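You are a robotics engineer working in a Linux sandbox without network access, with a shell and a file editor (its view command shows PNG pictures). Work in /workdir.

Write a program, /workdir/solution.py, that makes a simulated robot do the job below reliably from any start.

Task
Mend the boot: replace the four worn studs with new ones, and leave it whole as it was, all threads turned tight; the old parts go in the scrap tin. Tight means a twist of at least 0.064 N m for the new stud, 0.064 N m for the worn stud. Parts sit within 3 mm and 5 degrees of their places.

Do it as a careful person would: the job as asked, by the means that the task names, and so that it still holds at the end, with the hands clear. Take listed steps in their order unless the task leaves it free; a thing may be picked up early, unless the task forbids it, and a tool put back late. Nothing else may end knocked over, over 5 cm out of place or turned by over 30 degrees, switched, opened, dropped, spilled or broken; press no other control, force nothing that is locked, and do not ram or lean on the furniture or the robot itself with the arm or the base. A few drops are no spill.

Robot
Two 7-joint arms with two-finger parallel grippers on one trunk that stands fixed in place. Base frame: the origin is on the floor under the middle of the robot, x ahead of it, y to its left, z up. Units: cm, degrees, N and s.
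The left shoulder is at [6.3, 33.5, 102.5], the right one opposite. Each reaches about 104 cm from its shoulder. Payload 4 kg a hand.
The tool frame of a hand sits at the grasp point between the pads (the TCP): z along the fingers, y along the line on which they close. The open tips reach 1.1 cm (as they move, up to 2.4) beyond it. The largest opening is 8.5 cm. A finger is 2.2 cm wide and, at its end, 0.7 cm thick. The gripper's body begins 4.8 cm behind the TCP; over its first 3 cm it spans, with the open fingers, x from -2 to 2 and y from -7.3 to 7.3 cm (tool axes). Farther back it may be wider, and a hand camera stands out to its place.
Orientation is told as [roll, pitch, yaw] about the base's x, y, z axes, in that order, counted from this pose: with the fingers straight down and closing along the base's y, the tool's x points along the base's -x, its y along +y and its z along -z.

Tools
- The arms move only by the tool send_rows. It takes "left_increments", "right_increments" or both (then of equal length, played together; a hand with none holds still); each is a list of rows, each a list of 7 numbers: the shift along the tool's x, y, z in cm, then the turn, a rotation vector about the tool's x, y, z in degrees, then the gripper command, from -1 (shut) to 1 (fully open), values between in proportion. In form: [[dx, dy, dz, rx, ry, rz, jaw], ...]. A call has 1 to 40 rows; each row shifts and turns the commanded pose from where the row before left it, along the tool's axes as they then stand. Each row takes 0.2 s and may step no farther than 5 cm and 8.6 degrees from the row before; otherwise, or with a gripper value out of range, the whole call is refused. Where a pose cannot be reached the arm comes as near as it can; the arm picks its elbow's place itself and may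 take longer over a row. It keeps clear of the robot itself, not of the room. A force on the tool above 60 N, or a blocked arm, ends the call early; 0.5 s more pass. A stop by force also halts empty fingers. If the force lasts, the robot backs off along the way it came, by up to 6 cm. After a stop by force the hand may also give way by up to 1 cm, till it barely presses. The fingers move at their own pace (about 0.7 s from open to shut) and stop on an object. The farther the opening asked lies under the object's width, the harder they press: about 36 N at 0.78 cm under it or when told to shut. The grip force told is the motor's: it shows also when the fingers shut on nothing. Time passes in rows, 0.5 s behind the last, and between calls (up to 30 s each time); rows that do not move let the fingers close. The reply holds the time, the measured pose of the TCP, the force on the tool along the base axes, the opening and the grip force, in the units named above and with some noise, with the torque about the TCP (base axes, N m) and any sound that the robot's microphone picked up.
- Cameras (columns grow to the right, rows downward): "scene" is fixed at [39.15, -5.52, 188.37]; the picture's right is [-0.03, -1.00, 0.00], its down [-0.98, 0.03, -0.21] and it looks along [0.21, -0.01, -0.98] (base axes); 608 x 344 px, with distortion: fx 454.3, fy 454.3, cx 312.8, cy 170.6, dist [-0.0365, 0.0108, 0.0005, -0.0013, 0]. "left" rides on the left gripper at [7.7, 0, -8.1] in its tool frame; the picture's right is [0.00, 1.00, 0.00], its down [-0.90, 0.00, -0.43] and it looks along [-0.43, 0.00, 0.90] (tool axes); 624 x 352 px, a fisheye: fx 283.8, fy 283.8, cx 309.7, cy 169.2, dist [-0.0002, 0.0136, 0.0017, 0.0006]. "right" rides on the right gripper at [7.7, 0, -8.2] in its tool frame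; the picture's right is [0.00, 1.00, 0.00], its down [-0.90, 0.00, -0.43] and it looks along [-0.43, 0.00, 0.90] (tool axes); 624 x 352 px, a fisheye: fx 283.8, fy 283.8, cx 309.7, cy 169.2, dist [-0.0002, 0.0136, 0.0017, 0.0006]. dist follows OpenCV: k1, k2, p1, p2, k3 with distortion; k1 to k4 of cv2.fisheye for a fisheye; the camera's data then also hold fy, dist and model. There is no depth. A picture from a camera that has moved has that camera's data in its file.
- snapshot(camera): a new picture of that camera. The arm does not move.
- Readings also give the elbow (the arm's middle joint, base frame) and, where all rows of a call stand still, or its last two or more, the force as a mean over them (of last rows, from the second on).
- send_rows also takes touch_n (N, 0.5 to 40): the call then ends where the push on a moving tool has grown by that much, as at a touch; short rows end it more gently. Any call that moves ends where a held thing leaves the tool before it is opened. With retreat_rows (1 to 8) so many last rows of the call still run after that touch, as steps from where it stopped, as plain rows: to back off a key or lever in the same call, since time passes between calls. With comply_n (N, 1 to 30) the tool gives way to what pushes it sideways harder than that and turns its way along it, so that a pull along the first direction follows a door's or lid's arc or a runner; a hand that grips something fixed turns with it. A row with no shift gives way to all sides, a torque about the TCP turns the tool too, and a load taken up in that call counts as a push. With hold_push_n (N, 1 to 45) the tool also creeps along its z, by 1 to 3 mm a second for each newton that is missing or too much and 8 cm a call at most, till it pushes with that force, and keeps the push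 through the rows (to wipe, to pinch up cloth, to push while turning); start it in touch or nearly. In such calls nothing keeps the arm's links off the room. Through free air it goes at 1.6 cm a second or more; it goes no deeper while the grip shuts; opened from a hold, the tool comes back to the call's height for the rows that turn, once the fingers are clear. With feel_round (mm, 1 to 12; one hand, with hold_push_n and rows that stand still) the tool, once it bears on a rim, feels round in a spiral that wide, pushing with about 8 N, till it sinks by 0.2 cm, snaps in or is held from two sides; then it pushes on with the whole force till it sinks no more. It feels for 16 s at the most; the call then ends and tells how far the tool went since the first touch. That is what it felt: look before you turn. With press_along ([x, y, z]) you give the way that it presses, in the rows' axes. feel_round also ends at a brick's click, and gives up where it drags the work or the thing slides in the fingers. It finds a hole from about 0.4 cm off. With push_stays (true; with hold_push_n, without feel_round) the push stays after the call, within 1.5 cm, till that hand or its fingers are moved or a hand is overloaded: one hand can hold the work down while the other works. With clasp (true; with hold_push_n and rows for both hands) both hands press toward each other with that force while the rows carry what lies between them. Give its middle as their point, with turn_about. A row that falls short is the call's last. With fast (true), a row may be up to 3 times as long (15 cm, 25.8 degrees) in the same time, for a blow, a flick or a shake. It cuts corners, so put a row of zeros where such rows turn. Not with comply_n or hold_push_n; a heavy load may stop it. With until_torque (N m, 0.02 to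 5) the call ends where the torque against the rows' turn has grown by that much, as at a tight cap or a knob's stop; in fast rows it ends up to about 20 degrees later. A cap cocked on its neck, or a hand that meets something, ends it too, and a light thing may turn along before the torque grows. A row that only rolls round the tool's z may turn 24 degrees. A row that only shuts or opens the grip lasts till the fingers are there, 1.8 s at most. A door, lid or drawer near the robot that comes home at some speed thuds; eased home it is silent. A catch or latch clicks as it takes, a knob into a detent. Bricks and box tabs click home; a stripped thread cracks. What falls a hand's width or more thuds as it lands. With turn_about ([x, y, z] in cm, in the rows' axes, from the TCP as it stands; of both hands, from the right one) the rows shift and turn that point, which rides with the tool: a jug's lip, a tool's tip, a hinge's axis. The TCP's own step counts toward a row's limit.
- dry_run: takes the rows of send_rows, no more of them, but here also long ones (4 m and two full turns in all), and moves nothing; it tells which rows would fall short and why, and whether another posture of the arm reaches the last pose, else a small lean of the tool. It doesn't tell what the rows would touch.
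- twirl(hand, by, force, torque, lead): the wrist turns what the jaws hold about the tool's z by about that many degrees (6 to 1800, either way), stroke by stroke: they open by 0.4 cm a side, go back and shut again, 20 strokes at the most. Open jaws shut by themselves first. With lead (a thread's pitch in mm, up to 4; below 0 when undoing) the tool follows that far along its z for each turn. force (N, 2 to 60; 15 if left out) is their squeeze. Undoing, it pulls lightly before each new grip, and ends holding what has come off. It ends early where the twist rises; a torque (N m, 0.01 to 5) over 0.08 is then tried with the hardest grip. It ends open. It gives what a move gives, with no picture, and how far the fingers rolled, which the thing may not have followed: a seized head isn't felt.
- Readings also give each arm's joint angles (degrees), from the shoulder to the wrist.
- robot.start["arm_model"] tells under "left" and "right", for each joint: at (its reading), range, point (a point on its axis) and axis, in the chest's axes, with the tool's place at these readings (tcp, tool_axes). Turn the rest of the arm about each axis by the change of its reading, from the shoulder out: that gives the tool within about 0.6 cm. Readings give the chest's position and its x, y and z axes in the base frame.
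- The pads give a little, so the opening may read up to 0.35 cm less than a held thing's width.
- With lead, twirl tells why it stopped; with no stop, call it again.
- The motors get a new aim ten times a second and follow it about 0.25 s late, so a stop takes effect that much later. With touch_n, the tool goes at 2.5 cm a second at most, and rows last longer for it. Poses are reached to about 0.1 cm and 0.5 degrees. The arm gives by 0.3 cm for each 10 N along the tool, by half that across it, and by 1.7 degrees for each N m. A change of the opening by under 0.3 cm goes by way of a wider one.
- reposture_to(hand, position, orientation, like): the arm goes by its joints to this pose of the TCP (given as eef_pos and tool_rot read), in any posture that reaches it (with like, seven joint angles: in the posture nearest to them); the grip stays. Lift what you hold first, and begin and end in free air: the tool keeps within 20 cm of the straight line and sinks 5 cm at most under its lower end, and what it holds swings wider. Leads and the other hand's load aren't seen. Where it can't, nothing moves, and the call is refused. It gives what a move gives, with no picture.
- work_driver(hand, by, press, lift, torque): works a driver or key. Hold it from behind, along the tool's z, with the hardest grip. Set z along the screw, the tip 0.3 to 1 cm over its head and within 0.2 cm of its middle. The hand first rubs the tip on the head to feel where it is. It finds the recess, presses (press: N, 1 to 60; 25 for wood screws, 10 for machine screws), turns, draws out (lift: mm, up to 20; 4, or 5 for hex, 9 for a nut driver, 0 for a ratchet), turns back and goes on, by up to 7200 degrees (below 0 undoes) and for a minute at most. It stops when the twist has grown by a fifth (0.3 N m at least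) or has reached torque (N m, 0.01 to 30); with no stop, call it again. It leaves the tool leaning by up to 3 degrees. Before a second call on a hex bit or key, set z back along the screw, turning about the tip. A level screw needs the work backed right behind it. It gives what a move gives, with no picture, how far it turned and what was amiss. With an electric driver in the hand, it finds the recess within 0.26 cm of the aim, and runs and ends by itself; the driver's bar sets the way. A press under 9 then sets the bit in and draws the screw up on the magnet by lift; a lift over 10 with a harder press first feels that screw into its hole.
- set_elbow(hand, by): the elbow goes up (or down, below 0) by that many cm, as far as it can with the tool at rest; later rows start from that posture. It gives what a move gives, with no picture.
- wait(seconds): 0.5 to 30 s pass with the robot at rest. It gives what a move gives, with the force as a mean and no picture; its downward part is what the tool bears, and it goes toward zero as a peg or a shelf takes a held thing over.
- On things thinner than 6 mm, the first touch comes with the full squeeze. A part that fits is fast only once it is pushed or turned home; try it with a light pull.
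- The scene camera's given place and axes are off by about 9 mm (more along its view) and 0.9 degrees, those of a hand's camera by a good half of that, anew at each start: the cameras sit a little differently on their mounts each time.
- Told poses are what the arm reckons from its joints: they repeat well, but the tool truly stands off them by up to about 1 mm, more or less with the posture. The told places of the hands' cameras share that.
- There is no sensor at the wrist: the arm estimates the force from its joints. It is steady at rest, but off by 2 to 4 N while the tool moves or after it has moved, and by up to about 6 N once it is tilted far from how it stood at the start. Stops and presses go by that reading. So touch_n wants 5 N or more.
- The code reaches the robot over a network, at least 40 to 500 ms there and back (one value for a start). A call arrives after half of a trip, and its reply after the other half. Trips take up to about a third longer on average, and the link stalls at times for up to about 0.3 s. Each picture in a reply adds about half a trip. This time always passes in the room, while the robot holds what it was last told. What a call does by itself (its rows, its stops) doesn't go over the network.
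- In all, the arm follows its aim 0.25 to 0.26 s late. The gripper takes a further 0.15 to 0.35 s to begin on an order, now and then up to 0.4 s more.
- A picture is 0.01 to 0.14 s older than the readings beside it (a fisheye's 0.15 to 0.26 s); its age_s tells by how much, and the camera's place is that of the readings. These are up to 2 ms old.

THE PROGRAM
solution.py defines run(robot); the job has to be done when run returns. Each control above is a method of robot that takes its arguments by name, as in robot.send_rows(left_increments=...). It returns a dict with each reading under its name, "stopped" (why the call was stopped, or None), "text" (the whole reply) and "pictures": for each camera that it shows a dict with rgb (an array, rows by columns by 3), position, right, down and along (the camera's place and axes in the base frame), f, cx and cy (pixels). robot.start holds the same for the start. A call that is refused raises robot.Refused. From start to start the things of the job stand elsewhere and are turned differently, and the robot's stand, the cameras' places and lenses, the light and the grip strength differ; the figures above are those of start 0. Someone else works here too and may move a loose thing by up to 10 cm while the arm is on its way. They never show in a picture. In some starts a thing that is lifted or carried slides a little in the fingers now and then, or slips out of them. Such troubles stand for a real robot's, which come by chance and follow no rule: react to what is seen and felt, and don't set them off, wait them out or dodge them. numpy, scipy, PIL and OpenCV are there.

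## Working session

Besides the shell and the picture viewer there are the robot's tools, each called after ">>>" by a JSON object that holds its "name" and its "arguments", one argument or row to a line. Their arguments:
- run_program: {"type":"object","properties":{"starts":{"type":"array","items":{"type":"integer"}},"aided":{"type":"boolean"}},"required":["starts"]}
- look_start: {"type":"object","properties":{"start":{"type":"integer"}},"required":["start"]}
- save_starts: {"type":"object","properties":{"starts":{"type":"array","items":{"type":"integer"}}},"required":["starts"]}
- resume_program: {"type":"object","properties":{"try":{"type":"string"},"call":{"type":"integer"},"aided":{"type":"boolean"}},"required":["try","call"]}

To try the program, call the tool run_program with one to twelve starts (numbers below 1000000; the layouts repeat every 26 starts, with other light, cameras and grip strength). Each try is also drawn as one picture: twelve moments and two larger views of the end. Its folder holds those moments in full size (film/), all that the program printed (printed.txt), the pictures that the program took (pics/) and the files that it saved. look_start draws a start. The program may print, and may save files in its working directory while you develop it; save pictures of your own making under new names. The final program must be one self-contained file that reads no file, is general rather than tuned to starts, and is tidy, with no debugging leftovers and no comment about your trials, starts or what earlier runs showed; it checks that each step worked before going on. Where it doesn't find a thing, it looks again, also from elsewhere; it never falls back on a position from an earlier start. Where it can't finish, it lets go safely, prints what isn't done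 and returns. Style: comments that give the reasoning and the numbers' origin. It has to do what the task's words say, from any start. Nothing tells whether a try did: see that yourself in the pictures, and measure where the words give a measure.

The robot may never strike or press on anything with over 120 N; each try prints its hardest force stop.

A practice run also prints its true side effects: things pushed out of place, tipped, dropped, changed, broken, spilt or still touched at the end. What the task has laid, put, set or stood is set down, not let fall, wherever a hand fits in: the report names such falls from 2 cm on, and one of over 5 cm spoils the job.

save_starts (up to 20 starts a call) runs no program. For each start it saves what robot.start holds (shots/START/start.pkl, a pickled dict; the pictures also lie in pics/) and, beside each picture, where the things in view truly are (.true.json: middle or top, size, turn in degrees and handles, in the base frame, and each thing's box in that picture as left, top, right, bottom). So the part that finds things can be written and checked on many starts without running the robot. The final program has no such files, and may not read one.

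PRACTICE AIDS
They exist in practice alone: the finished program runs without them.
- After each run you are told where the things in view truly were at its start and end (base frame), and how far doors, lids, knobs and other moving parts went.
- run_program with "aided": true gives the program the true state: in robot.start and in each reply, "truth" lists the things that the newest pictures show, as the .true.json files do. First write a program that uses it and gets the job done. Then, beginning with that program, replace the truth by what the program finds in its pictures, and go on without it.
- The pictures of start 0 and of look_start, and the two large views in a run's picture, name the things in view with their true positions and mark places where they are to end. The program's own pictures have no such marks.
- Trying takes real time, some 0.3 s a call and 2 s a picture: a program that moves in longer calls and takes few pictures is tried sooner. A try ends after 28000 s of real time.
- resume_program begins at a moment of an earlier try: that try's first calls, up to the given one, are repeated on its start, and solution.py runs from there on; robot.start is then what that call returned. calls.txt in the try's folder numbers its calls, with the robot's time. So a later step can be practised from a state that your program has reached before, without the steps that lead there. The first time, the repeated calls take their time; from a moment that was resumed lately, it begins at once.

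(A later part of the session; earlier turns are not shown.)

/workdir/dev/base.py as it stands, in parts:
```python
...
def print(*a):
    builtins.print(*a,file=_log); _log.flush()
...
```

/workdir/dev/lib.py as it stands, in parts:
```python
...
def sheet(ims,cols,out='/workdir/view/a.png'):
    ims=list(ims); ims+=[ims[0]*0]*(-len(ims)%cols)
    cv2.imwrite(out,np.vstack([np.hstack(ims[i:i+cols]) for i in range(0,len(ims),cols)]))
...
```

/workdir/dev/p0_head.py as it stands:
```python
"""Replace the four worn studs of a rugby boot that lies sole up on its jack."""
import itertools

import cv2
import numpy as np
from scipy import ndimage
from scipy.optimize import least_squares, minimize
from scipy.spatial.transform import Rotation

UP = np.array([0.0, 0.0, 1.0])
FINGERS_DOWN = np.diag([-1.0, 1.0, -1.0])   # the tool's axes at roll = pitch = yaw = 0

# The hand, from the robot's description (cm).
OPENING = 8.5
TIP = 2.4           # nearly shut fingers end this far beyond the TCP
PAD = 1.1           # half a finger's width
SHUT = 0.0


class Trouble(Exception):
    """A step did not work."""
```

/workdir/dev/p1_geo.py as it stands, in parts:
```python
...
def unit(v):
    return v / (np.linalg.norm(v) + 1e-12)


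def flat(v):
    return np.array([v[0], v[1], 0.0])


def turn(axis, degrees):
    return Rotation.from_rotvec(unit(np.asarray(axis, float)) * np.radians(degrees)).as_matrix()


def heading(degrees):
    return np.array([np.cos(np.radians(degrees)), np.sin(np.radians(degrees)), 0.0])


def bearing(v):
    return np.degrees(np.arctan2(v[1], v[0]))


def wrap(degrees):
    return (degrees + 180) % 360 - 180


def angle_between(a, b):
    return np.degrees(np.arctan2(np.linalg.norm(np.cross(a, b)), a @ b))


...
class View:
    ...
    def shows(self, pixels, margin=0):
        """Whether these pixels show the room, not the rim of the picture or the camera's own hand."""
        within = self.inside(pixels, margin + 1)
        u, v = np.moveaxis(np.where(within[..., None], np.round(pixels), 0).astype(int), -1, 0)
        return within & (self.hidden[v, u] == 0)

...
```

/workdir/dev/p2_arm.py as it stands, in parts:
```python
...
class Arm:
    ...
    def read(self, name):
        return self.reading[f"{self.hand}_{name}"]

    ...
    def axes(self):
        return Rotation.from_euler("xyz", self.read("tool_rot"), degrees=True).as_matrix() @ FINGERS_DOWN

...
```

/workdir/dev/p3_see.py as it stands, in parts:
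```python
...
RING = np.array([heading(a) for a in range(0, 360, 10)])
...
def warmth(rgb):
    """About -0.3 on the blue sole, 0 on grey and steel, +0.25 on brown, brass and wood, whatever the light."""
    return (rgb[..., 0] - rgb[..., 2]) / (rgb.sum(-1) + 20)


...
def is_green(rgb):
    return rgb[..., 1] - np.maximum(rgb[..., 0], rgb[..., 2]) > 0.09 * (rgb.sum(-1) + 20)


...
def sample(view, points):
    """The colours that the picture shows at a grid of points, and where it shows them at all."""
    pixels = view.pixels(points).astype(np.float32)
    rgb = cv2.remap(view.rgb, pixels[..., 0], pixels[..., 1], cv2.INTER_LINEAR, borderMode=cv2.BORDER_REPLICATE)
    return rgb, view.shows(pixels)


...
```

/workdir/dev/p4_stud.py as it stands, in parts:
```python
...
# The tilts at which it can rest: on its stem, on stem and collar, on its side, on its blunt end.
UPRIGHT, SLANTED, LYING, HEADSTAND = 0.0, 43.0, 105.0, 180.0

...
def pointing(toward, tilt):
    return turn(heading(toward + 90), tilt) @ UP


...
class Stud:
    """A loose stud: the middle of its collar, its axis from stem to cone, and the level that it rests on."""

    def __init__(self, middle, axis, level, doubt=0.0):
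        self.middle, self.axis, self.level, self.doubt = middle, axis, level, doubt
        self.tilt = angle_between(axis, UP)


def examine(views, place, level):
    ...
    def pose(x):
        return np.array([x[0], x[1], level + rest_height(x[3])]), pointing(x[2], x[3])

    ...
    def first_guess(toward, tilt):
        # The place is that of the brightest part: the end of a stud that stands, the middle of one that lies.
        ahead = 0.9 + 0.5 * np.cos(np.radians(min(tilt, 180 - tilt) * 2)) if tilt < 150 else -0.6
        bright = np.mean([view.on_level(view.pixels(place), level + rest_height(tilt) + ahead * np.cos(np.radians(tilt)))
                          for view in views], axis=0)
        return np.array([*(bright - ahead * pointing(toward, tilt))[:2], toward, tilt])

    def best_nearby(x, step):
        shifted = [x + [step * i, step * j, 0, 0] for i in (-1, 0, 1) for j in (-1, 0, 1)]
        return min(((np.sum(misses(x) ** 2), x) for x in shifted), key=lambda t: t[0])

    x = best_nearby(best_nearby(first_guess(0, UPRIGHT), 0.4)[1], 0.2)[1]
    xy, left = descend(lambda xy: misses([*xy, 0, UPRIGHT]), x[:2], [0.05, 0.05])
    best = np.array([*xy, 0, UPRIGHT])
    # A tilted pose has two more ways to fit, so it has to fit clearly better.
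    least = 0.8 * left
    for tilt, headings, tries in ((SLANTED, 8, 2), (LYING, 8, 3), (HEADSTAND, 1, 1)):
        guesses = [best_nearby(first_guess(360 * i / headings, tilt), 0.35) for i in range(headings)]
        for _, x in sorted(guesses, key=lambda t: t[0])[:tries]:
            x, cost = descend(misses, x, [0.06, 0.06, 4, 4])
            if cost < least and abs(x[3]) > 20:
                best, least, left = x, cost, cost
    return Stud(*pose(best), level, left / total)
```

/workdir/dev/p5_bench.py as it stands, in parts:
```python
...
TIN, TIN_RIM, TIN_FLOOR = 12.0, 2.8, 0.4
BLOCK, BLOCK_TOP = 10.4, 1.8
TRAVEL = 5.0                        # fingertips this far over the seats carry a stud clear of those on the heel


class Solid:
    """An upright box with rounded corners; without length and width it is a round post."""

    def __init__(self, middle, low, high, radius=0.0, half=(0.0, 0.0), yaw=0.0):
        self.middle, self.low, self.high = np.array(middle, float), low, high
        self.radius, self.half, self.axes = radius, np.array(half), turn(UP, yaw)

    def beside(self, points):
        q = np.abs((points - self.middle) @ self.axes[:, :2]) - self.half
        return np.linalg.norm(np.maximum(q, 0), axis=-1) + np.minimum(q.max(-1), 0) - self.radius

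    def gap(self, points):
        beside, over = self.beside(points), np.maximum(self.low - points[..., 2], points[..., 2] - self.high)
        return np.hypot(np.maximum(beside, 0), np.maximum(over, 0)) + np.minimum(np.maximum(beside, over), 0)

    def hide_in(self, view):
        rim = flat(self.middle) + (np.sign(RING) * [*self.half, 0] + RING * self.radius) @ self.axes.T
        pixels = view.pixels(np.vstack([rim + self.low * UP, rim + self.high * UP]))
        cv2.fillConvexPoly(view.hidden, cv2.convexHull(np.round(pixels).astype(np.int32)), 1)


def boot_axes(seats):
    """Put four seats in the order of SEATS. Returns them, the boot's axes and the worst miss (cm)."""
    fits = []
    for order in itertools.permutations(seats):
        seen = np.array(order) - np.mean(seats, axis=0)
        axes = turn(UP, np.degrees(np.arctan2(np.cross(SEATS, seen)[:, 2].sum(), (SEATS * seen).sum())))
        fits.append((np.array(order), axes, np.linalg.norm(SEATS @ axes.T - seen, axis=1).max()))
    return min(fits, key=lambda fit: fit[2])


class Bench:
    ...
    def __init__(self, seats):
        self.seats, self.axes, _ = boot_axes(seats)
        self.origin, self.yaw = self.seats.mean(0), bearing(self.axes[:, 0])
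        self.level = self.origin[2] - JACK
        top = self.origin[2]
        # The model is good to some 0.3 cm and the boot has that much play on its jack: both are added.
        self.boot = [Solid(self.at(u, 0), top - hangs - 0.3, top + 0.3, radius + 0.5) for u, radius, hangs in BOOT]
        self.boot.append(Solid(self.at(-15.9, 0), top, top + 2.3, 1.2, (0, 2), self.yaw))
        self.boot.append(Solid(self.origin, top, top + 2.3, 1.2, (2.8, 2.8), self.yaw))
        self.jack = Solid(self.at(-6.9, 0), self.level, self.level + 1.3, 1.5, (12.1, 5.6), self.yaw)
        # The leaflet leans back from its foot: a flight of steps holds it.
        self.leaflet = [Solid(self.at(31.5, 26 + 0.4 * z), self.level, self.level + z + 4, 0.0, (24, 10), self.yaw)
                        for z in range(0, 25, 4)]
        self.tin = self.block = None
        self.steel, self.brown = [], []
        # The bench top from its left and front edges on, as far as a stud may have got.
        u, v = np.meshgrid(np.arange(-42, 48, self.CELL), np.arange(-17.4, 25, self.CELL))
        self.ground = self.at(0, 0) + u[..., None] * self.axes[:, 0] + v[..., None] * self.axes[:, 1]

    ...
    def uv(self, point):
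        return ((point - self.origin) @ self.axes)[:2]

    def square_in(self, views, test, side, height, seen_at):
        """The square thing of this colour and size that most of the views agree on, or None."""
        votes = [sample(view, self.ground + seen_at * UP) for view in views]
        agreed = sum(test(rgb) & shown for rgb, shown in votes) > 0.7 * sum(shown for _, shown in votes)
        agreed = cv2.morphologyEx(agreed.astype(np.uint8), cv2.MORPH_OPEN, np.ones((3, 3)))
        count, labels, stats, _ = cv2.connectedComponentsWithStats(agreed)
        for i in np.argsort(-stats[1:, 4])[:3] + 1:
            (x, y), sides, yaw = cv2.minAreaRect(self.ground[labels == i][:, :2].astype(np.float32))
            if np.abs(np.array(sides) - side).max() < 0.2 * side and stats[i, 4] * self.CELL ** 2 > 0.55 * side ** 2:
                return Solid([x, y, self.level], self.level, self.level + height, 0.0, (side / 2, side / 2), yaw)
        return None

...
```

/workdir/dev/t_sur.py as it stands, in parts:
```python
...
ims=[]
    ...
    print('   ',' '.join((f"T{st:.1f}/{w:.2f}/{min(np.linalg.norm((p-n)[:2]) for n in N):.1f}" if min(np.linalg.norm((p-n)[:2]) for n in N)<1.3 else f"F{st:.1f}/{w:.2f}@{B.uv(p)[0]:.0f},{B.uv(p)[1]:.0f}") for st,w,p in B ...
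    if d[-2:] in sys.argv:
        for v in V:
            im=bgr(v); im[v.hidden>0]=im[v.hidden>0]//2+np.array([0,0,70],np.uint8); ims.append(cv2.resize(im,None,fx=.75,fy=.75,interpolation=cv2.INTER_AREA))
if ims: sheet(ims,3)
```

View /workdir/view/a.png

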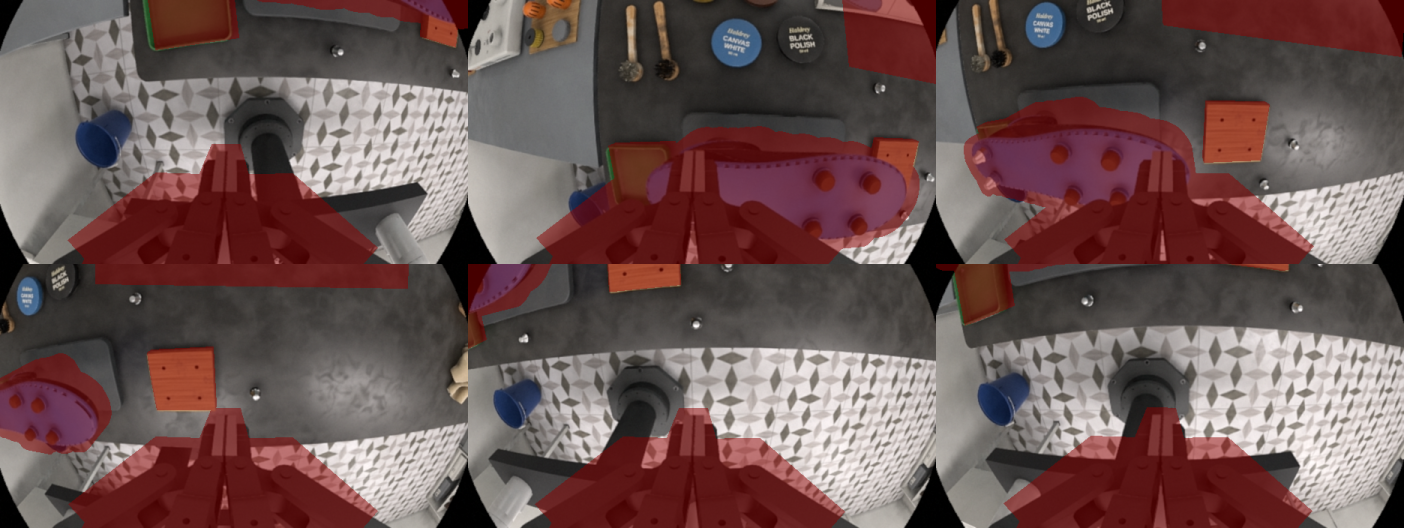

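```bash
cd /workdir && python3 - <<'EOF'
import re
s=open('dev/p5_bench.py').read()
a=s.index('    def hide_in'); b=s.index('def boot_axes')
s=s[:a]+'''    def shadow(self, eye, level):
        """Points whose hull is what the solid hides of that level from an eye above it."""
        rim = flat(self.middle) + (np.sign(RING) * [*self.half, 0] + RING * self.radius) @ self.axes.T
        rays = np.vstack([rim + max(self.low, level) * UP, rim + min(self.high, eye[2] - 2) * UP]) - eye
        return eye + rays * (level - eye[2]) / rays[:, 2:]


'''+s[b:]
a=s.index('    def square_in')
s=s[:a]+'''    def map_of(self, view, height, solids):
        """The view laid on the ground plan at that height over the bench, and which cells it shows."""
        rgb, shown = sample(view, self.ground + height * UP)
        shown = shown.astype(np.uint8)
        for solid in solids:
            cells = (solid.shadow(view.place, self.level + height) - self.ground[0, 0]) @ self.axes[:, :2] / self.CELL
            cv2.fillConvexPoly(shown, cv2.convexHull(np.round(cells).astype(np.int32)), 0)
        return rgb, shown > 0

    def square_in(self, views, test, side, height):
        """The square thing of this colour and size that most of the views agree on, or None."""
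        votes = [self.map_of(view, height, self.boot) for view in views]
        agreed = sum(test(rgb) & shown for rgb, shown in votes) > 0.6 * sum(shown for _, shown in votes)
        agreed = cv2.morphologyEx(agreed.astype(np.uint8), cv2.MORPH_OPEN, np.ones((3, 3)))
        count, labels, stats, _ = cv2.connectedComponentsWithStats(agreed)
        for i in np.argsort(-stats[1:, 4])[:3] + 1:
            (x, y), sides, yaw = cv2.minAreaRect(self.ground[labels == i][:, :2].astype(np.float32))
            if np.abs(np.array(sides) - side).max() < 0.2 * side and stats[i, 4] * self.CELL ** 2 > 0.55 * side ** 2:
                return Solid([x, y, self.level], self.level, self.level + height, 0.0, (side / 2, side / 2), yaw)
        return None

    def small_things(self, views):
        """Blobs of a stud's size that stand out from plain bench all round: (strength, warmth, place), best first."""
        points = self.ground + 1.4 * UP
        radius = np.hypot(*np.mgrid[-20:21, -20:21]) * self.CELL
        disc, ring = (radius < 0.9).astype(np.float32), ((radius > 1.9) & (radius < 2.9)).astype(np.float32)
        sums = np.zeros((5,) + points.shape[:2])
        for view in views:
            rgb, shown = self.map_of(view, 1.4, self.boot + self.leaflet + [s for s in (self.tin, self.block) if s])
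            tone = (16 * np.sqrt(rgb)).astype(np.uint8)
            odd = np.abs(tone.astype(np.float32) - cv2.medianBlur(tone, 31)).mean(-1) / 16
            # A near view has more pixels to a stud, and less of it hidden.
            weight = (30 / np.linalg.norm(points - view.place, axis=-1)) ** 4
            layers = (odd, disc), (np.ones_like(odd), disc), (odd, ring), (np.ones_like(odd), ring), (odd * warmth(rgb), disc)
            sums += [weight * cv2.filter2D(layer * shown, -1, shape / shape.sum()) for layer, shape in layers]
        strength = sums[0] / (sums[1] + 0.05) - 1.5 * sums[2] / (sums[3] + 0.01)
        peaks = (strength == ndimage.maximum_filter(strength, 15)) & (strength > 0.3)
        found = zip(strength[peaks], sums[4][peaks] / sums[0][peaks], points[peaks])
        return sorted(found, key=lambda thing: -thing[0])

    def survey(self, views):
        """Find the tin, the block and all loose studs afresh."""
        self.tin = self.square_in(views, is_green, TIN, TIN_RIM) or self.tin
        self.block = self.square_in(views, is_wood, BLOCK, BLOCK_TOP) or self.block
        self.things = self.small_things(views)
'''
open('dev/p5_bench.py','w').write(s)
s=open('dev/t_sur.py').read()
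a=s.index("    if d[-2:] in sys.argv")
s=s[:a]+'''    if d[-2:] in sys.argv:
        for v in V[:4]:
            rgb,sh=B.map_of(v,2.8,B.boot+B.leaflet); im=rgb[...,::-1].astype(np.uint8).copy(); im[~sh]=im[~sh]//2+np.array([0,0,70],np.uint8); im[is_green(rgb)&(np.indices(sh.shape).sum(0)%4==0)]=255; ims.append(im[::-1])
if ims: sheet(ims,2)
'''
open('dev/t_sur.py','w').write(s)
EOF
python3 dev/t_sur.py 33 50 | cut -c1-200
```

```text
27 1.1s 4  tin [ 0.29 -0.46] 2 ock [ 0.24 -0.01] -0
    F2.6/0.09@-29,18 F2.5/0.03@8,12 F2.5/0.09@-30,21 F2.1/0.03@32,16 T2.0/0.01/0.2 T2.0/0.01/0.2 F1.8/0.19@-24,24 T1.7/0.00/0.1 T1.6/0.03/0.3
28 0.9s 4  tin None ock [ 0.21 -0.12] -0
    F3.1/0.05@6,16 F2.9/0.11@-30,21 F2.8/0.11@-29,18 F2.6/-0.17@36,16 T2.5/0.04/0.1 T2.2/0.03/0.1 T2.1/0.04/0.3 T2.1/0.03/0.3 F2.0/0.22@-24,24
31 0.9s 4  tin [ 0.36 -0.7 ] 0 ock [0.22 0.28] -0
    T2.8/0.00/0.1 T2.8/0.01/0.2 F2.6/0.09@-30,18 F2.4/0.08@-30,21 T2.3/0.01/0.2 T2.0/-0.01/0.2 F1.9/0.18@15,-6 F1.8/0.17@23,-6 F1.7/0.02@-3,19
33 1.0s 4  tin None ock [-0.19  0.54] -1
    F4.6/0.02@9,16 T2.9/0.01/0.3 T2.8/-0.00/0.2 F2.7/0.08@-30,18 T2.7/0.00/0.3 T2.7/0.02/0.2 F2.0/0.02@-3,18 F1.8/-0.01@-20,-17 F1.8/0.18@23,-5
37 0.9s 4  tin None ock [ 0.15 -0.15] 1
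    F3.7/0.00@6,17 F2.9/0.07@-29,18 F2.8/0.06@-30,21 T2.5/-0.02/0.3 F2.4/0.16@24,-6 T2.2/-0.01/0.3 F2.1/0.02@-40,-15 F2.0/0.17@-24,24 T2.0/-0.01/0.2
41 0.9s 4  tin None ock [0.25 0.15] 0
    F2.9/0.09@-30,21 T2.8/0.01/0.2 T2.5/0.01/0.2 F2.4/0.09@-29,18 F2.0/0.17@23,-6 T1.9/0.02/0.1 T1.8/0.02/0.0 F1.8/0.03@-2,19 F1.6/0.18@-24,23
44 1.1s 4  tin [ 0.81 -0.64] -1 ock [0.   0.26] 0
    F3.7/-0.01@6,18 F3.1/0.06@-29,18 T2.5/-0.02/0.2 F2.5/-0.02@-24,-17 T2.5/-0.02/0.1 T2.5/-0.02/0.1 F2.4/0.16@23,-6 F2.1/0.17@15,-6 T2.1/-0.02/0.3
47 1.0s 4  tin [ 0.31 -1.13] 0 ock [ 0.13 -0.02] -0
    F2.8/0.09@-29,18 F2.7/0.09@-30,21 T2.7/0.01/0.2 T2.4/0.02/0.2 T2.0/0.02/0.2 F2.0/0.20@-24,24 F1.8/0.04@-40,-15 T1.7/0.02/0.2 F1.5/0.18@-24,20
49 0.9s 4  tin [ 0.38 -1.02] 1 ock [0.32 0.01] 0
    F3.4/0.04@13,15 T3.2/0.03/0.1 F2.7/0.10@-29,18 T2.6/0.02/0.1 T2.5/0.04/0.1 F2.4/0.04@37,16 F2.4/0.10@-30,21 F1.8/0.20@-24,24 F1.8/0.18@23,-6
50 1.0s 4  tin None ock [0.22 0.24] -0
    F2.9/0.09@-30,18 F2.6/0.02@13,13 T2.5/0.00/0.1 F2.5/0.02@-3,19 T2.1/0.01/0.1 T2.1/0.01/0.0 F1.9/0.17@23,-6 T1.6/0.02/0.2 F1.4/0.18@-24,23
```

View /workdir/view/a.png

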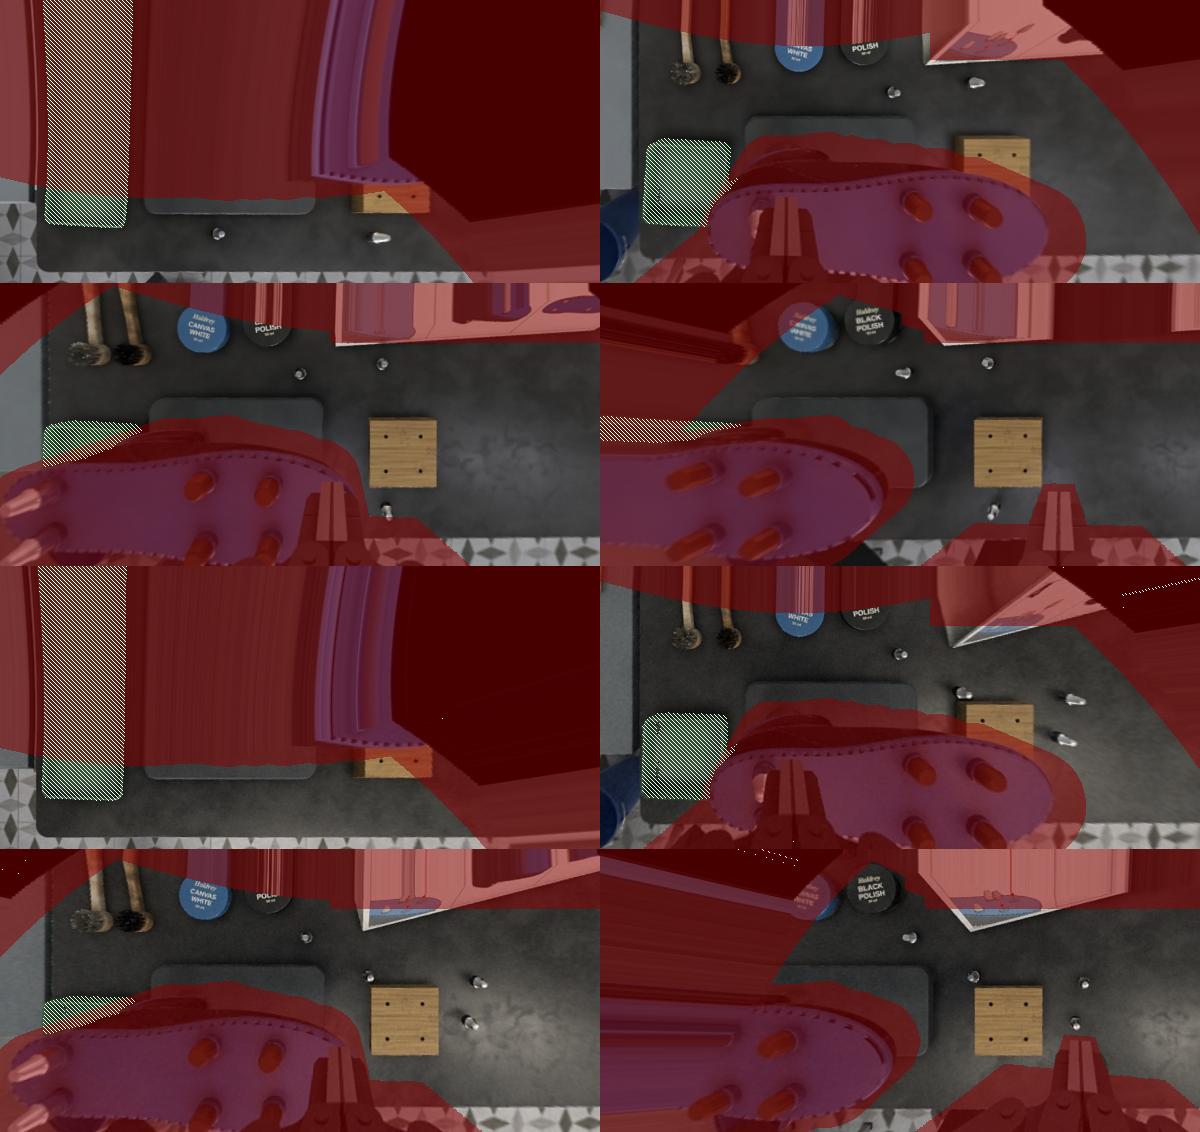

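```bash
cd /workdir && python3 - <<'EOF'
s=open('dev/p5_bench.py').read()
a=s.index('class Solid'); b=s.index('def boot_axes')
s=s[:a]+'''class Solid:
    """A box with rounded corners that may lean along its own y; without length and width it is a round post."""

    def __init__(self, middle, low, high, radius=0.0, half=(0.0, 0.0), yaw=0.0, slope=0.0):
        self.middle, self.low, self.high = np.array(middle, float), low, high
        self.radius, self.half, self.axes = radius, np.array(half), turn(UP, yaw)
        self.drift = slope * self.axes[:, 1]

    def beside(self, points):
        upright = points - self.middle - self.drift * (points[..., 2:] - self.low)
        q = np.abs(upright @ self.axes[:, :2]) - self.half
        return np.linalg.norm(np.maximum(q, 0), axis=-1) + np.minimum(q.max(-1), 0) - self.radius

    def gap(self, points):
        beside, over = self.beside(points), np.maximum(self.low - points[..., 2], points[..., 2] - self.high)
        return np.hypot(np.maximum(beside, 0), np.maximum(over, 0)) + np.minimum(np.maximum(beside, over), 0)

    def shadow(self, eye, level):
        """Points whose hull is what the solid hides of that level from an eye above it."""
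        rim = flat(self.middle) + (np.sign(RING) * [*self.half, 0] + RING * self.radius) @ self.axes.T
        rays = np.vstack([rim + z * UP + (z - self.low) * self.drift for z in (self.low, min(self.high, eye[2] - 2))]) - eye
        return eye + rays * (level - eye[2]) / rays[:, 2:]


'''+s[b:]
a=s.index("        # The leaflet leans back from its foot"); b=s.index("        # The bench top from")
s=s[:a]+"        self.tin = self.block = self.leaflet = None\n"+s[b:]
a=s.index('    def map_of'); b=s.index('    def small_things')
s=s[:a]+'''    def furniture(self):
        return [solid for solid in (*self.boot, self.tin, self.block, self.leaflet) if solid]

    def map_of(self, view, height, solids=()):
        """The view laid on the ground plan at that height over the bench, and which cells it shows."""
        rgb, shown = sample(view, self.ground + height * UP)
        shown = shown.astype(np.uint8)
        for solid in solids:
            cells = (solid.shadow(view.place, self.level + height) - self.ground[0, 0]) @ self.axes[:, :2] / self.CELL
            cv2.fillConvexPoly(shown, cv2.convexHull(np.round(cells).astype(np.int32)), 0)
        return rgb, cv2.erode(shown, np.ones((5, 5))) > 0

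    def patches(self, mask, least):
        """The places (x, y) of the cells of each patch that covers at least so many square cm."""
        _, labels, stats, _ = cv2.connectedComponentsWithStats(mask.astype(np.uint8))
        large = np.flatnonzero(stats[1:, 4] * self.CELL ** 2 > least) + 1
        return [self.ground[labels == i][:, :2].astype(np.float32) for i in large]

    def square_in(self, views, colour, side, height):
        """The square thing of this colour and size, from the view that shows it best, or None."""
        best, least = None, 0.25 * side
        for view in views:
            rgb, shown = self.map_of(view, height)
            for cells in self.patches(colour(rgb) & shown, 0.5 * side ** 2):
                (x, y), sides, yaw = cv2.minAreaRect(cells)
                # Seen at a slant, its walls add to the outline.
                slant = np.hypot(x - view.place[0], y - view.place[1]) / (view.place[2] - self.level)
                miss = np.abs(np.array(sides) - side).max() + height * slant
                if miss < least:
                    best, least = Solid([x, y, self.level], self.level, self.level + height, 0, [side / 2] * 2, yaw), miss
        return best

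    def leaflet_in(self, views):
        """The leaflet, from the long front edge of the white patch behind the boot, or None."""
        maps = [self.map_of(view, 0.5, self.boot) for view in views]
        # Paper is some four times as bright as the bench; glare comes near that, but not in most views at once.
        white = sum(shown & (rgb.min(-1) > 2.1 * np.median(rgb[shown])) for rgb, shown in maps if shown.any())
        behind = (self.ground - self.origin) @ self.axes[:, 1] > 8
        for cells in self.patches((white > 0.6 * sum(shown for _, shown in maps)) & behind, 15):
            hull = np.pad(cv2.convexHull(cells)[:, 0], ((0, 0), (0, 1)))
            start, edge = max(zip(hull, np.roll(hull, -1, axis=0) - hull), key=lambda e: e[1] @ self.axes[:, 0])
            if edge @ self.axes[:, 0] > 8:
                along, back = unit(edge), np.cross(UP, unit(edge))
                corner = start + along * ((hull - start) @ along)[(hull - start) @ back < 1].min()
                # It is 38 cm wide and 27 high and leans back by 0.4 cm for each cm.
                return Solid(corner + 20 * along + 7 * back, self.level, self.level + 27.5, 0.5, (20, 7), bearing(edge), 0.4)
        return None

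'''+s[b:]
s=s.replace("self.map_of(view, 1.4, self.boot + self.leaflet + [s for s in (self.tin, self.block) if s])","self.map_of(view, 1.4, self.furniture())")
s=s.replace("        self.things = self","        self.leaflet = self.leaflet or self.leaflet_in(views)\n        self.things = self")
open('dev/p5_bench.py','w').write(s)
s=open('dev/t_sur.py').read()
a=s.index("    if d[-2:] in sys.argv")
s=s[:a]+'''    if B.leaflet: L=B.leaflet; print('    leaf',B.uv(L.middle-20*L.axes[:,0]-7*L.axes[:,1]).round(1),round(wrap(bearing(L.axes[:,0])-B.yaw)))
    v=V[3]; rgb,sh=B.map_of(v,1.4,B.furniture()); im=rgb[...,::-1].astype(np.uint8).copy(); im[~sh]=im[~sh]//2+np.array([0,0,70],np.uint8); ims.append(im[::-1,230:])
if ims: sheet(ims,3)
'''
open('dev/t_sur.py','w').write(s)
EOF
python3 dev/t_sur.py | cut -c1-170
```

```text
27 1.3s 4  tin None ock [ 0.39 -0.23] -0
    F2.6/0.09@-29,18 F2.5/0.08@-30,21 T2.2/0.01/0.2 T2.0/0.01/0.2 T1.8/0.02/0.4 F1.8/0.19@-24,24 T1.8/0.00/0.3 F1.6/0.17@-30,25 F1.5/0.03@-3,18
    leaf [ 7.8 10.8] 10
28 1.2s 4  tin None ock [ 0.36 -0.2 ] -0
    F2.9/0.11@-30,21 F2.8/0.11@-29,18 T2.5/0.04/0.1 T2.4/0.03/0.1 T2.1/0.04/0.3 T2.1/0.03/0.3 F2.0/0.22@-24,24 F1.9/0.05@-3,19 F1.8/0.05@-26,-5
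    leaf [ 5.5 15.1] -5
31 1.3s 4  tin None ock [0.3  0.13] -0
    T2.8/0.00/0.1 T2.8/0.01/0.2 F2.6/0.09@-30,18 F2.4/0.08@-30,21 T2.1/0.01/0.2 T2.1/-0.01/0.2 F1.7/0.02@-3,19 F1.6/0.19@-24,23 F1.2/0.17@-24,20
    leaf [10.1 16.4] 9
33 1.0s 4  tin None ock [0.02 0.54] -1
    F3.3/0.02@9,16 T2.9/0.01/0.3 F2.9/0.08@-30,18 T2.8/-0.00/0.2 T2.7/0.00/0.3 T2.7/0.02/0.2 F2.5/0.02@-3,18 F1.8/-0.01@-20,-17 F1.4/0.18@-25,23
    leaf [16.4 16.1] 4
37 1.1s 4  tin None ock [ 0.2  -0.28] -0
    F2.9/0.07@-29,18 F2.8/0.06@-30,21 T2.5/-0.02/0.3 T2.2/-0.01/0.3 F2.1/0.02@-40,-15 F2.0/0.17@-24,24 T2.0/-0.01/0.2 T1.8/-0.01/0.3 F1.8/0.00@-3,18
    leaf [ 5.6 16.7] 3
41 1.2s 4  tin None ock [0.25 0.07] 0
    F2.9/0.09@-30,21 T2.8/0.01/0.2 T2.4/0.01/0.2 F2.4/0.09@-29,18 T2.0/0.02/0.1 F1.9/0.03@-2,19 T1.8/0.02/0.0 F1.4/0.02@-40,-14 F1.3/0.18@-24,22
    leaf [10.2 17.1] -3
44 1.0s 4  tin None ock [0.11 0.16] 0
    F3.2/0.06@-29,18 T2.5/-0.02/0.2 F2.5/-0.02@-24,-17 T2.5/-0.02/0.1 T2.5/-0.02/0.1 F2.2/-0.00@46,17 T2.1/-0.02/0.3 F2.0/-0.00@-2,18 F2.0/-0.02@-28,-17
    leaf [ 4.9 17.6] -1
47 1.3s 4  tin None ock [ 0.28 -0.09] -0
    F2.8/0.09@-29,18 F2.7/0.09@-30,21 T2.7/0.01/0.2 T2.4/0.02/0.2 T2.0/0.02/0.2 F2.0/0.20@-24,24 F1.8/0.04@-40,-15 F1.5/0.18@-24,20 T1.5/0.02/0.2
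49 1.3s 4  tin None ock [0.32 0.08] 0
    T3.2/0.03/0.1 F2.7/0.10@-29,18 T2.6/0.02/0.1 T2.5/0.04/0.1 F2.4/0.10@-30,21 F1.8/0.19@-24,23 F1.8/0.03@-2,19 F1.7/0.18@-30,25 F1.7/0.06@-40,-15
    leaf [12.  14.5] 1
50 1.3s 4  tin None ock [0.22 0.24] -0
    F3.0/0.09@-30,18 T2.7/0.02/1.1 T2.5/0.00/0.1 F2.5/0.02@-3,19 T2.1/0.01/0.0 F1.6/-0.05@-12,18 T1.5/0.02/0.2 F1.2/0.01@29,-17 F1.2/0.01@18,-17
    leaf [12.8 12.6] 14
```

View /workdir/view/a.png

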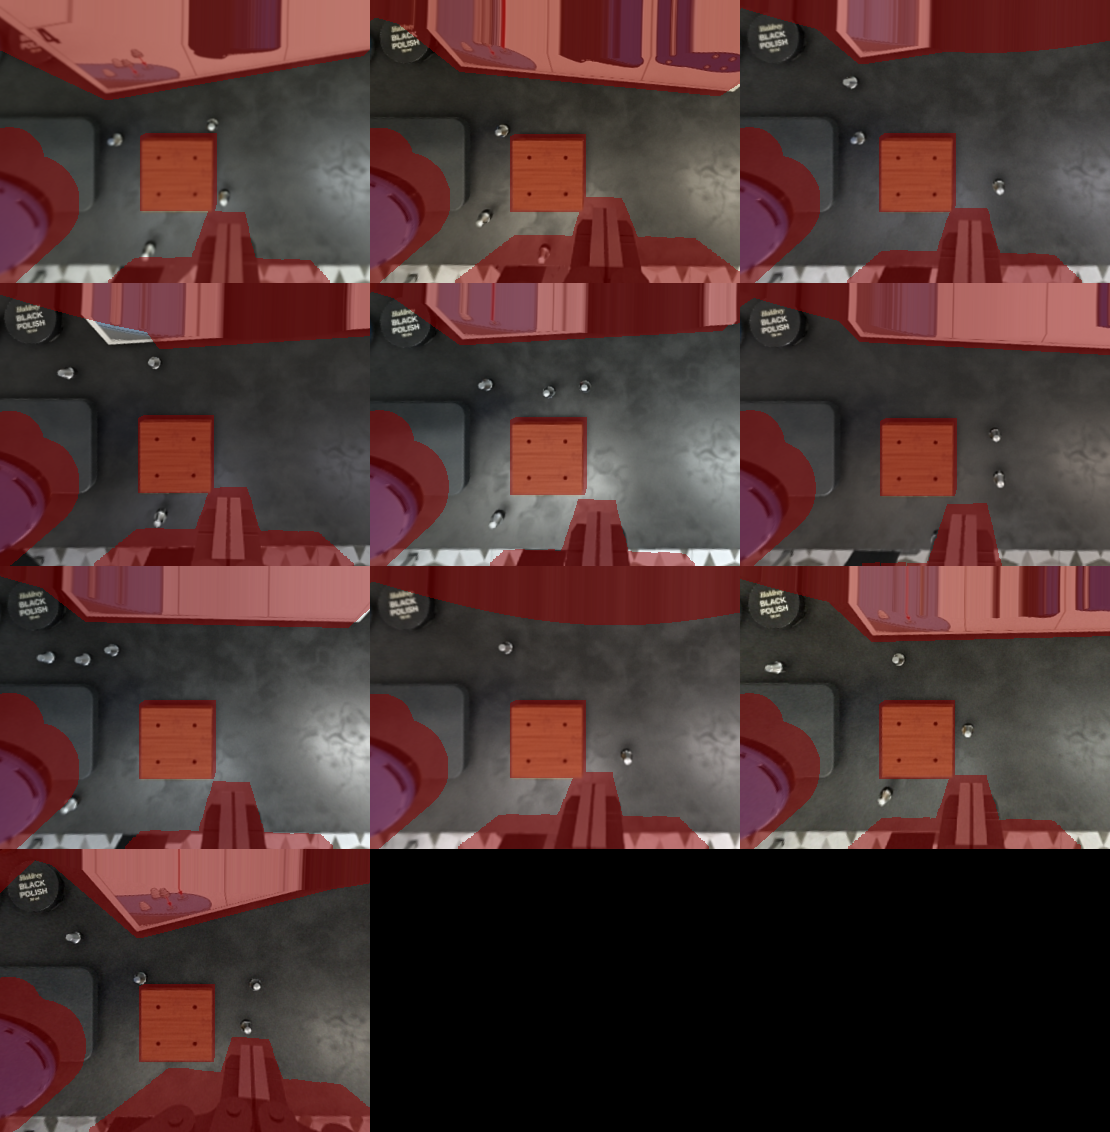

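```bash
cd /workdir && python3 - <<'EOF'
s=open('dev/p5_bench.py').read()
s=s.replace('''        for cells in self.patches((white > 0.6 * sum(shown for _, shown in maps)) & behind, 15):
''','''        paper = ((white > 0.6 * sum(shown for _, shown in maps)) & behind).astype(np.uint8)
        for cells in self.patches(cv2.morphologyEx(paper, cv2.MORPH_CLOSE, np.ones((7, 7))), 15):
''')
s=s.replace("(hull - start) @ back < 1]","(hull - start) @ back < 1.5]")
s=s.replace('''        large = np.flatnonzero(stats[1:, 4] * self.CELL ** 2 > least) + 1
        return [self.ground[labels == i][:, :2].astype(np.float32) for i in large]''','''        large = [i for i in np.argsort(-stats[:, 4]) if i and stats[i, 4] * self.CELL ** 2 > least]
        return [self.ground[labels == i][:, :2].astype(np.float32) for i in large]''')
s=s.replace("of each patch that covers at least so many square cm.","of each patch of at least so many square cm, the largest first.")
a=s.index("                (x, y), sides, yaw = cv2.minAreaRect(cells)"); b=s.index("        return best\n")
s=s[:a]+'''                (x, y), sides, yaw = cv2.minAreaRect(cells)
                middle, axes, extra = np.array([x, y, self.level]), turn(UP, yaw)[:, :2], np.array(sides) - side
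                away = (middle - view.place) @ axes
                # Seen at a slant, its near walls add to the outline; the far edges are true.
                middle += axes @ (np.sign(away) * np.maximum(extra, 0) / 2)
                miss = np.abs(extra).max() + height * np.linalg.norm(away) / (view.place[2] - self.level)
                if miss < least:
                    best, least = Solid(middle, self.level, self.level + height, 0.0, [side / 2] * 2, yaw), miss
'''+s[b:]
s=s.replace("best, least = None, 0.25 * side","best, least = None, 0.3 * side")
s=s.replace('''        self.things = self.small_things(views)
''','''        self.things = self.small_things(views)
''')
s=s.replace("        self.steel, self.brown = [], []\n","")
s=s.replace("self.tin = self.block = self.leaflet = None\n","self.tin = self.block = self.leaflet = None\n        self.things = []\n")
s+='''
    def obstacles(self, but=None):
        """All that stands on the bench, but for the stud at that place. Of the tin only the walls count."""
        solids = [solid for solid in (*self.boot, self.jack, self.block, self.leaflet) if solid]
        for k in range(4 if self.tin else 0):
            yaw = bearing(self.tin.axes[:, 0]) + 90 * k
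            solids.append(Solid(self.tin.middle + heading(yaw) * (TIN / 2 - 0.2), self.tin.low, self.tin.high,
                                0.4, (0, TIN / 2), yaw))
        # A stud that lies reaches 1.3 cm from its middle, one that stands is 2.6 cm high.
        return solids + [Solid(place, self.level, self.level + 2.7, 1.2) for strength, _, place in self.things
                         if strength > FAINT and (but is None or np.linalg.norm(flat(place - but)) > 1.5)]


def hand_points():
    """Points all over the hand when it is open to take a stud: in tool axes, from between the fingertips."""
    # Boxes as ranges of x, of y and of the distance back from the tips, measured in pictures of the hand.
    pad = LOOSE / 2, LOOSE / 2 + 0.75
    boxes = [((-PAD, PAD), pad, (0, 3.7)), ((-PAD, PAD), (-pad[1], -pad[0]), (0, 3.7)),
             ((-1.4, 1.4), (-4.5, 4.5), (3.7, 6)), ((-2, 2), (-5.8, 5.8), (6, 7.2)), ((-2, 2), (-6.7, 6.7), (7.2, 11)),
             ((-5.7, -3.3), (-2, 2), (10.4, 14)), ((4, 10.6), (-1.6, 1.6), (10.3, 13.5)), ((4, 8.7), (-4.6, 4.6), (16, 22))]
    points = []
    for box in boxes:
        step = 0.6 if box[2][0] == 0 else 1.3
        points += itertools.product(*(np.linspace(a, b, int(np.ceil((b - a) / step)) + 1) for a, b in box))
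    for back in np.arange(12, 38, 2.0):
        points += list(RING[::2] * (4.0 if back < 15 else 5.2) + back * UP)
    return np.array(points) * [1, 1, -1]


HAND = hand_points()


def clearance(poses, solids):
    """The least gap between the hand, in any of these poses, and the solids; gaps over 2 cm count as 2."""
    points = np.vstack([tip + HAND @ axes.T for tip, axes in poses])
    return min(solid.gap(points[points[:, 2] < solid.high + 2]).min(initial=2.0) for solid in solids)
'''
s=s.replace("TRAVEL = 5.0 ","FAINT = 0.9                         # studs stand out by 1.5 to 3, stains and glare by less than this\nTRAVEL = 5.0 ")
open('dev/p5_bench.py','w').write(s)
s=open('dev/p0_head.py').read()
s=s.replace("SHUT = 0.0\n",'''SHUT = 0.0
# Openings for a stud, which is 1.8 cm across: free by 0.45 cm a side, and held with some 20 N.
LOOSE, FIRM = 2.7, 1.15
''')
open('dev/p0_head.py','w').write(s)
s=open('dev/p4_stud.py').read()
s=s.replace("0.0, 43.0, 105.0, 180.0","0.0, 36.0, 105.0, 180.0")
s=s.replace("    x = best_nearby(best_nearby(first_guess(0, UPRIGHT), 0.4)[1], 0.2)[1]\n","""    x = first_guess(0, UPRIGHT)
    for step in (0.6, 0.4, 0.2):
        x = best_nearby(x, step)[1]
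""")
s=s.replace("""    return Stud(*pose(best), level, left / total)
""","""    if best[3] not in (UPRIGHT, HEADSTAND):
        # The fitted tilt is off by up to 5 degrees; the resting tilts are known better than that.
        toward, tilt = bearing(pointing(*best[2:])), angle_between(pointing(*best[2:]), UP)
        best = [*best[:2], toward, min((SLANTED, LYING, HEADSTAND), key=lambda rest: abs(rest - tilt))]
    return Stud(pose(best)[0], best[2], best[3], level, left / total)
""")
s=s.replace('''    """A loose stud: the middle of its collar, its axis from stem to cone, and the level that it rests on."""

    def __init__(self, middle, axis, level, doubt=0.0):
        self.middle, self.axis, self.level, self.doubt = middle, axis, level, doubt
        self.tilt = angle_between(axis, UP)
''','''    """A loose stud: the middle of its collar, the heading and tilt of its cone, and the level that it rests on."""

    def __init__(self, middle, toward, tilt, level, doubt=0.0):
        self.middle, self.toward, self.tilt, self.level, self.doubt = middle, toward, tilt, level, doubt
''')
open('dev/p4_stud.py','w').write(s.rstrip('\n')+'\n')
EOF
python3 dev/t_sur.py | cut -c1-150 | grep -v "F[0-9]"
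```

```text
27 0.9s 4  tin None ock [ 0.19 -0.18] -0
    leaf [ 7.8 10.8] 10
28 0.8s 4  tin None ock [ 0.09 -0.15] -0
    leaf [ 5.5 15.1] -5
31 0.7s 4  tin None ock [0.02 0.18] -0
    leaf [10.1 16.4] 9
33 0.8s 4  tin None ock [-0.21  0.49] -1
    leaf [ 8.3 15.6] 4
37 0.8s 4  tin [-0.06 -0.1 ] 1 ock [ 0.15 -0.28] -0
    leaf [ 5.5 16.6] 3
41 0.9s 4  tin [-0.07  0.11] 1 ock [0.05 0.12] 0
    leaf [10.2 17.1] -3
44 1.2s 4  tin None ock [-0.02  0.1 ] 0
    leaf [ 4.9 17.6] -1
47 0.9s 4  tin None ock [0.08 0.03] -0
49 1.1s 4  tin None ock [ 0.05 -0.04] 0
    leaf [12.  14.5] 1
50 1.1s 4  tin None ock [-0.06  0.13] -0
    leaf [12.8 12.6] 14
```

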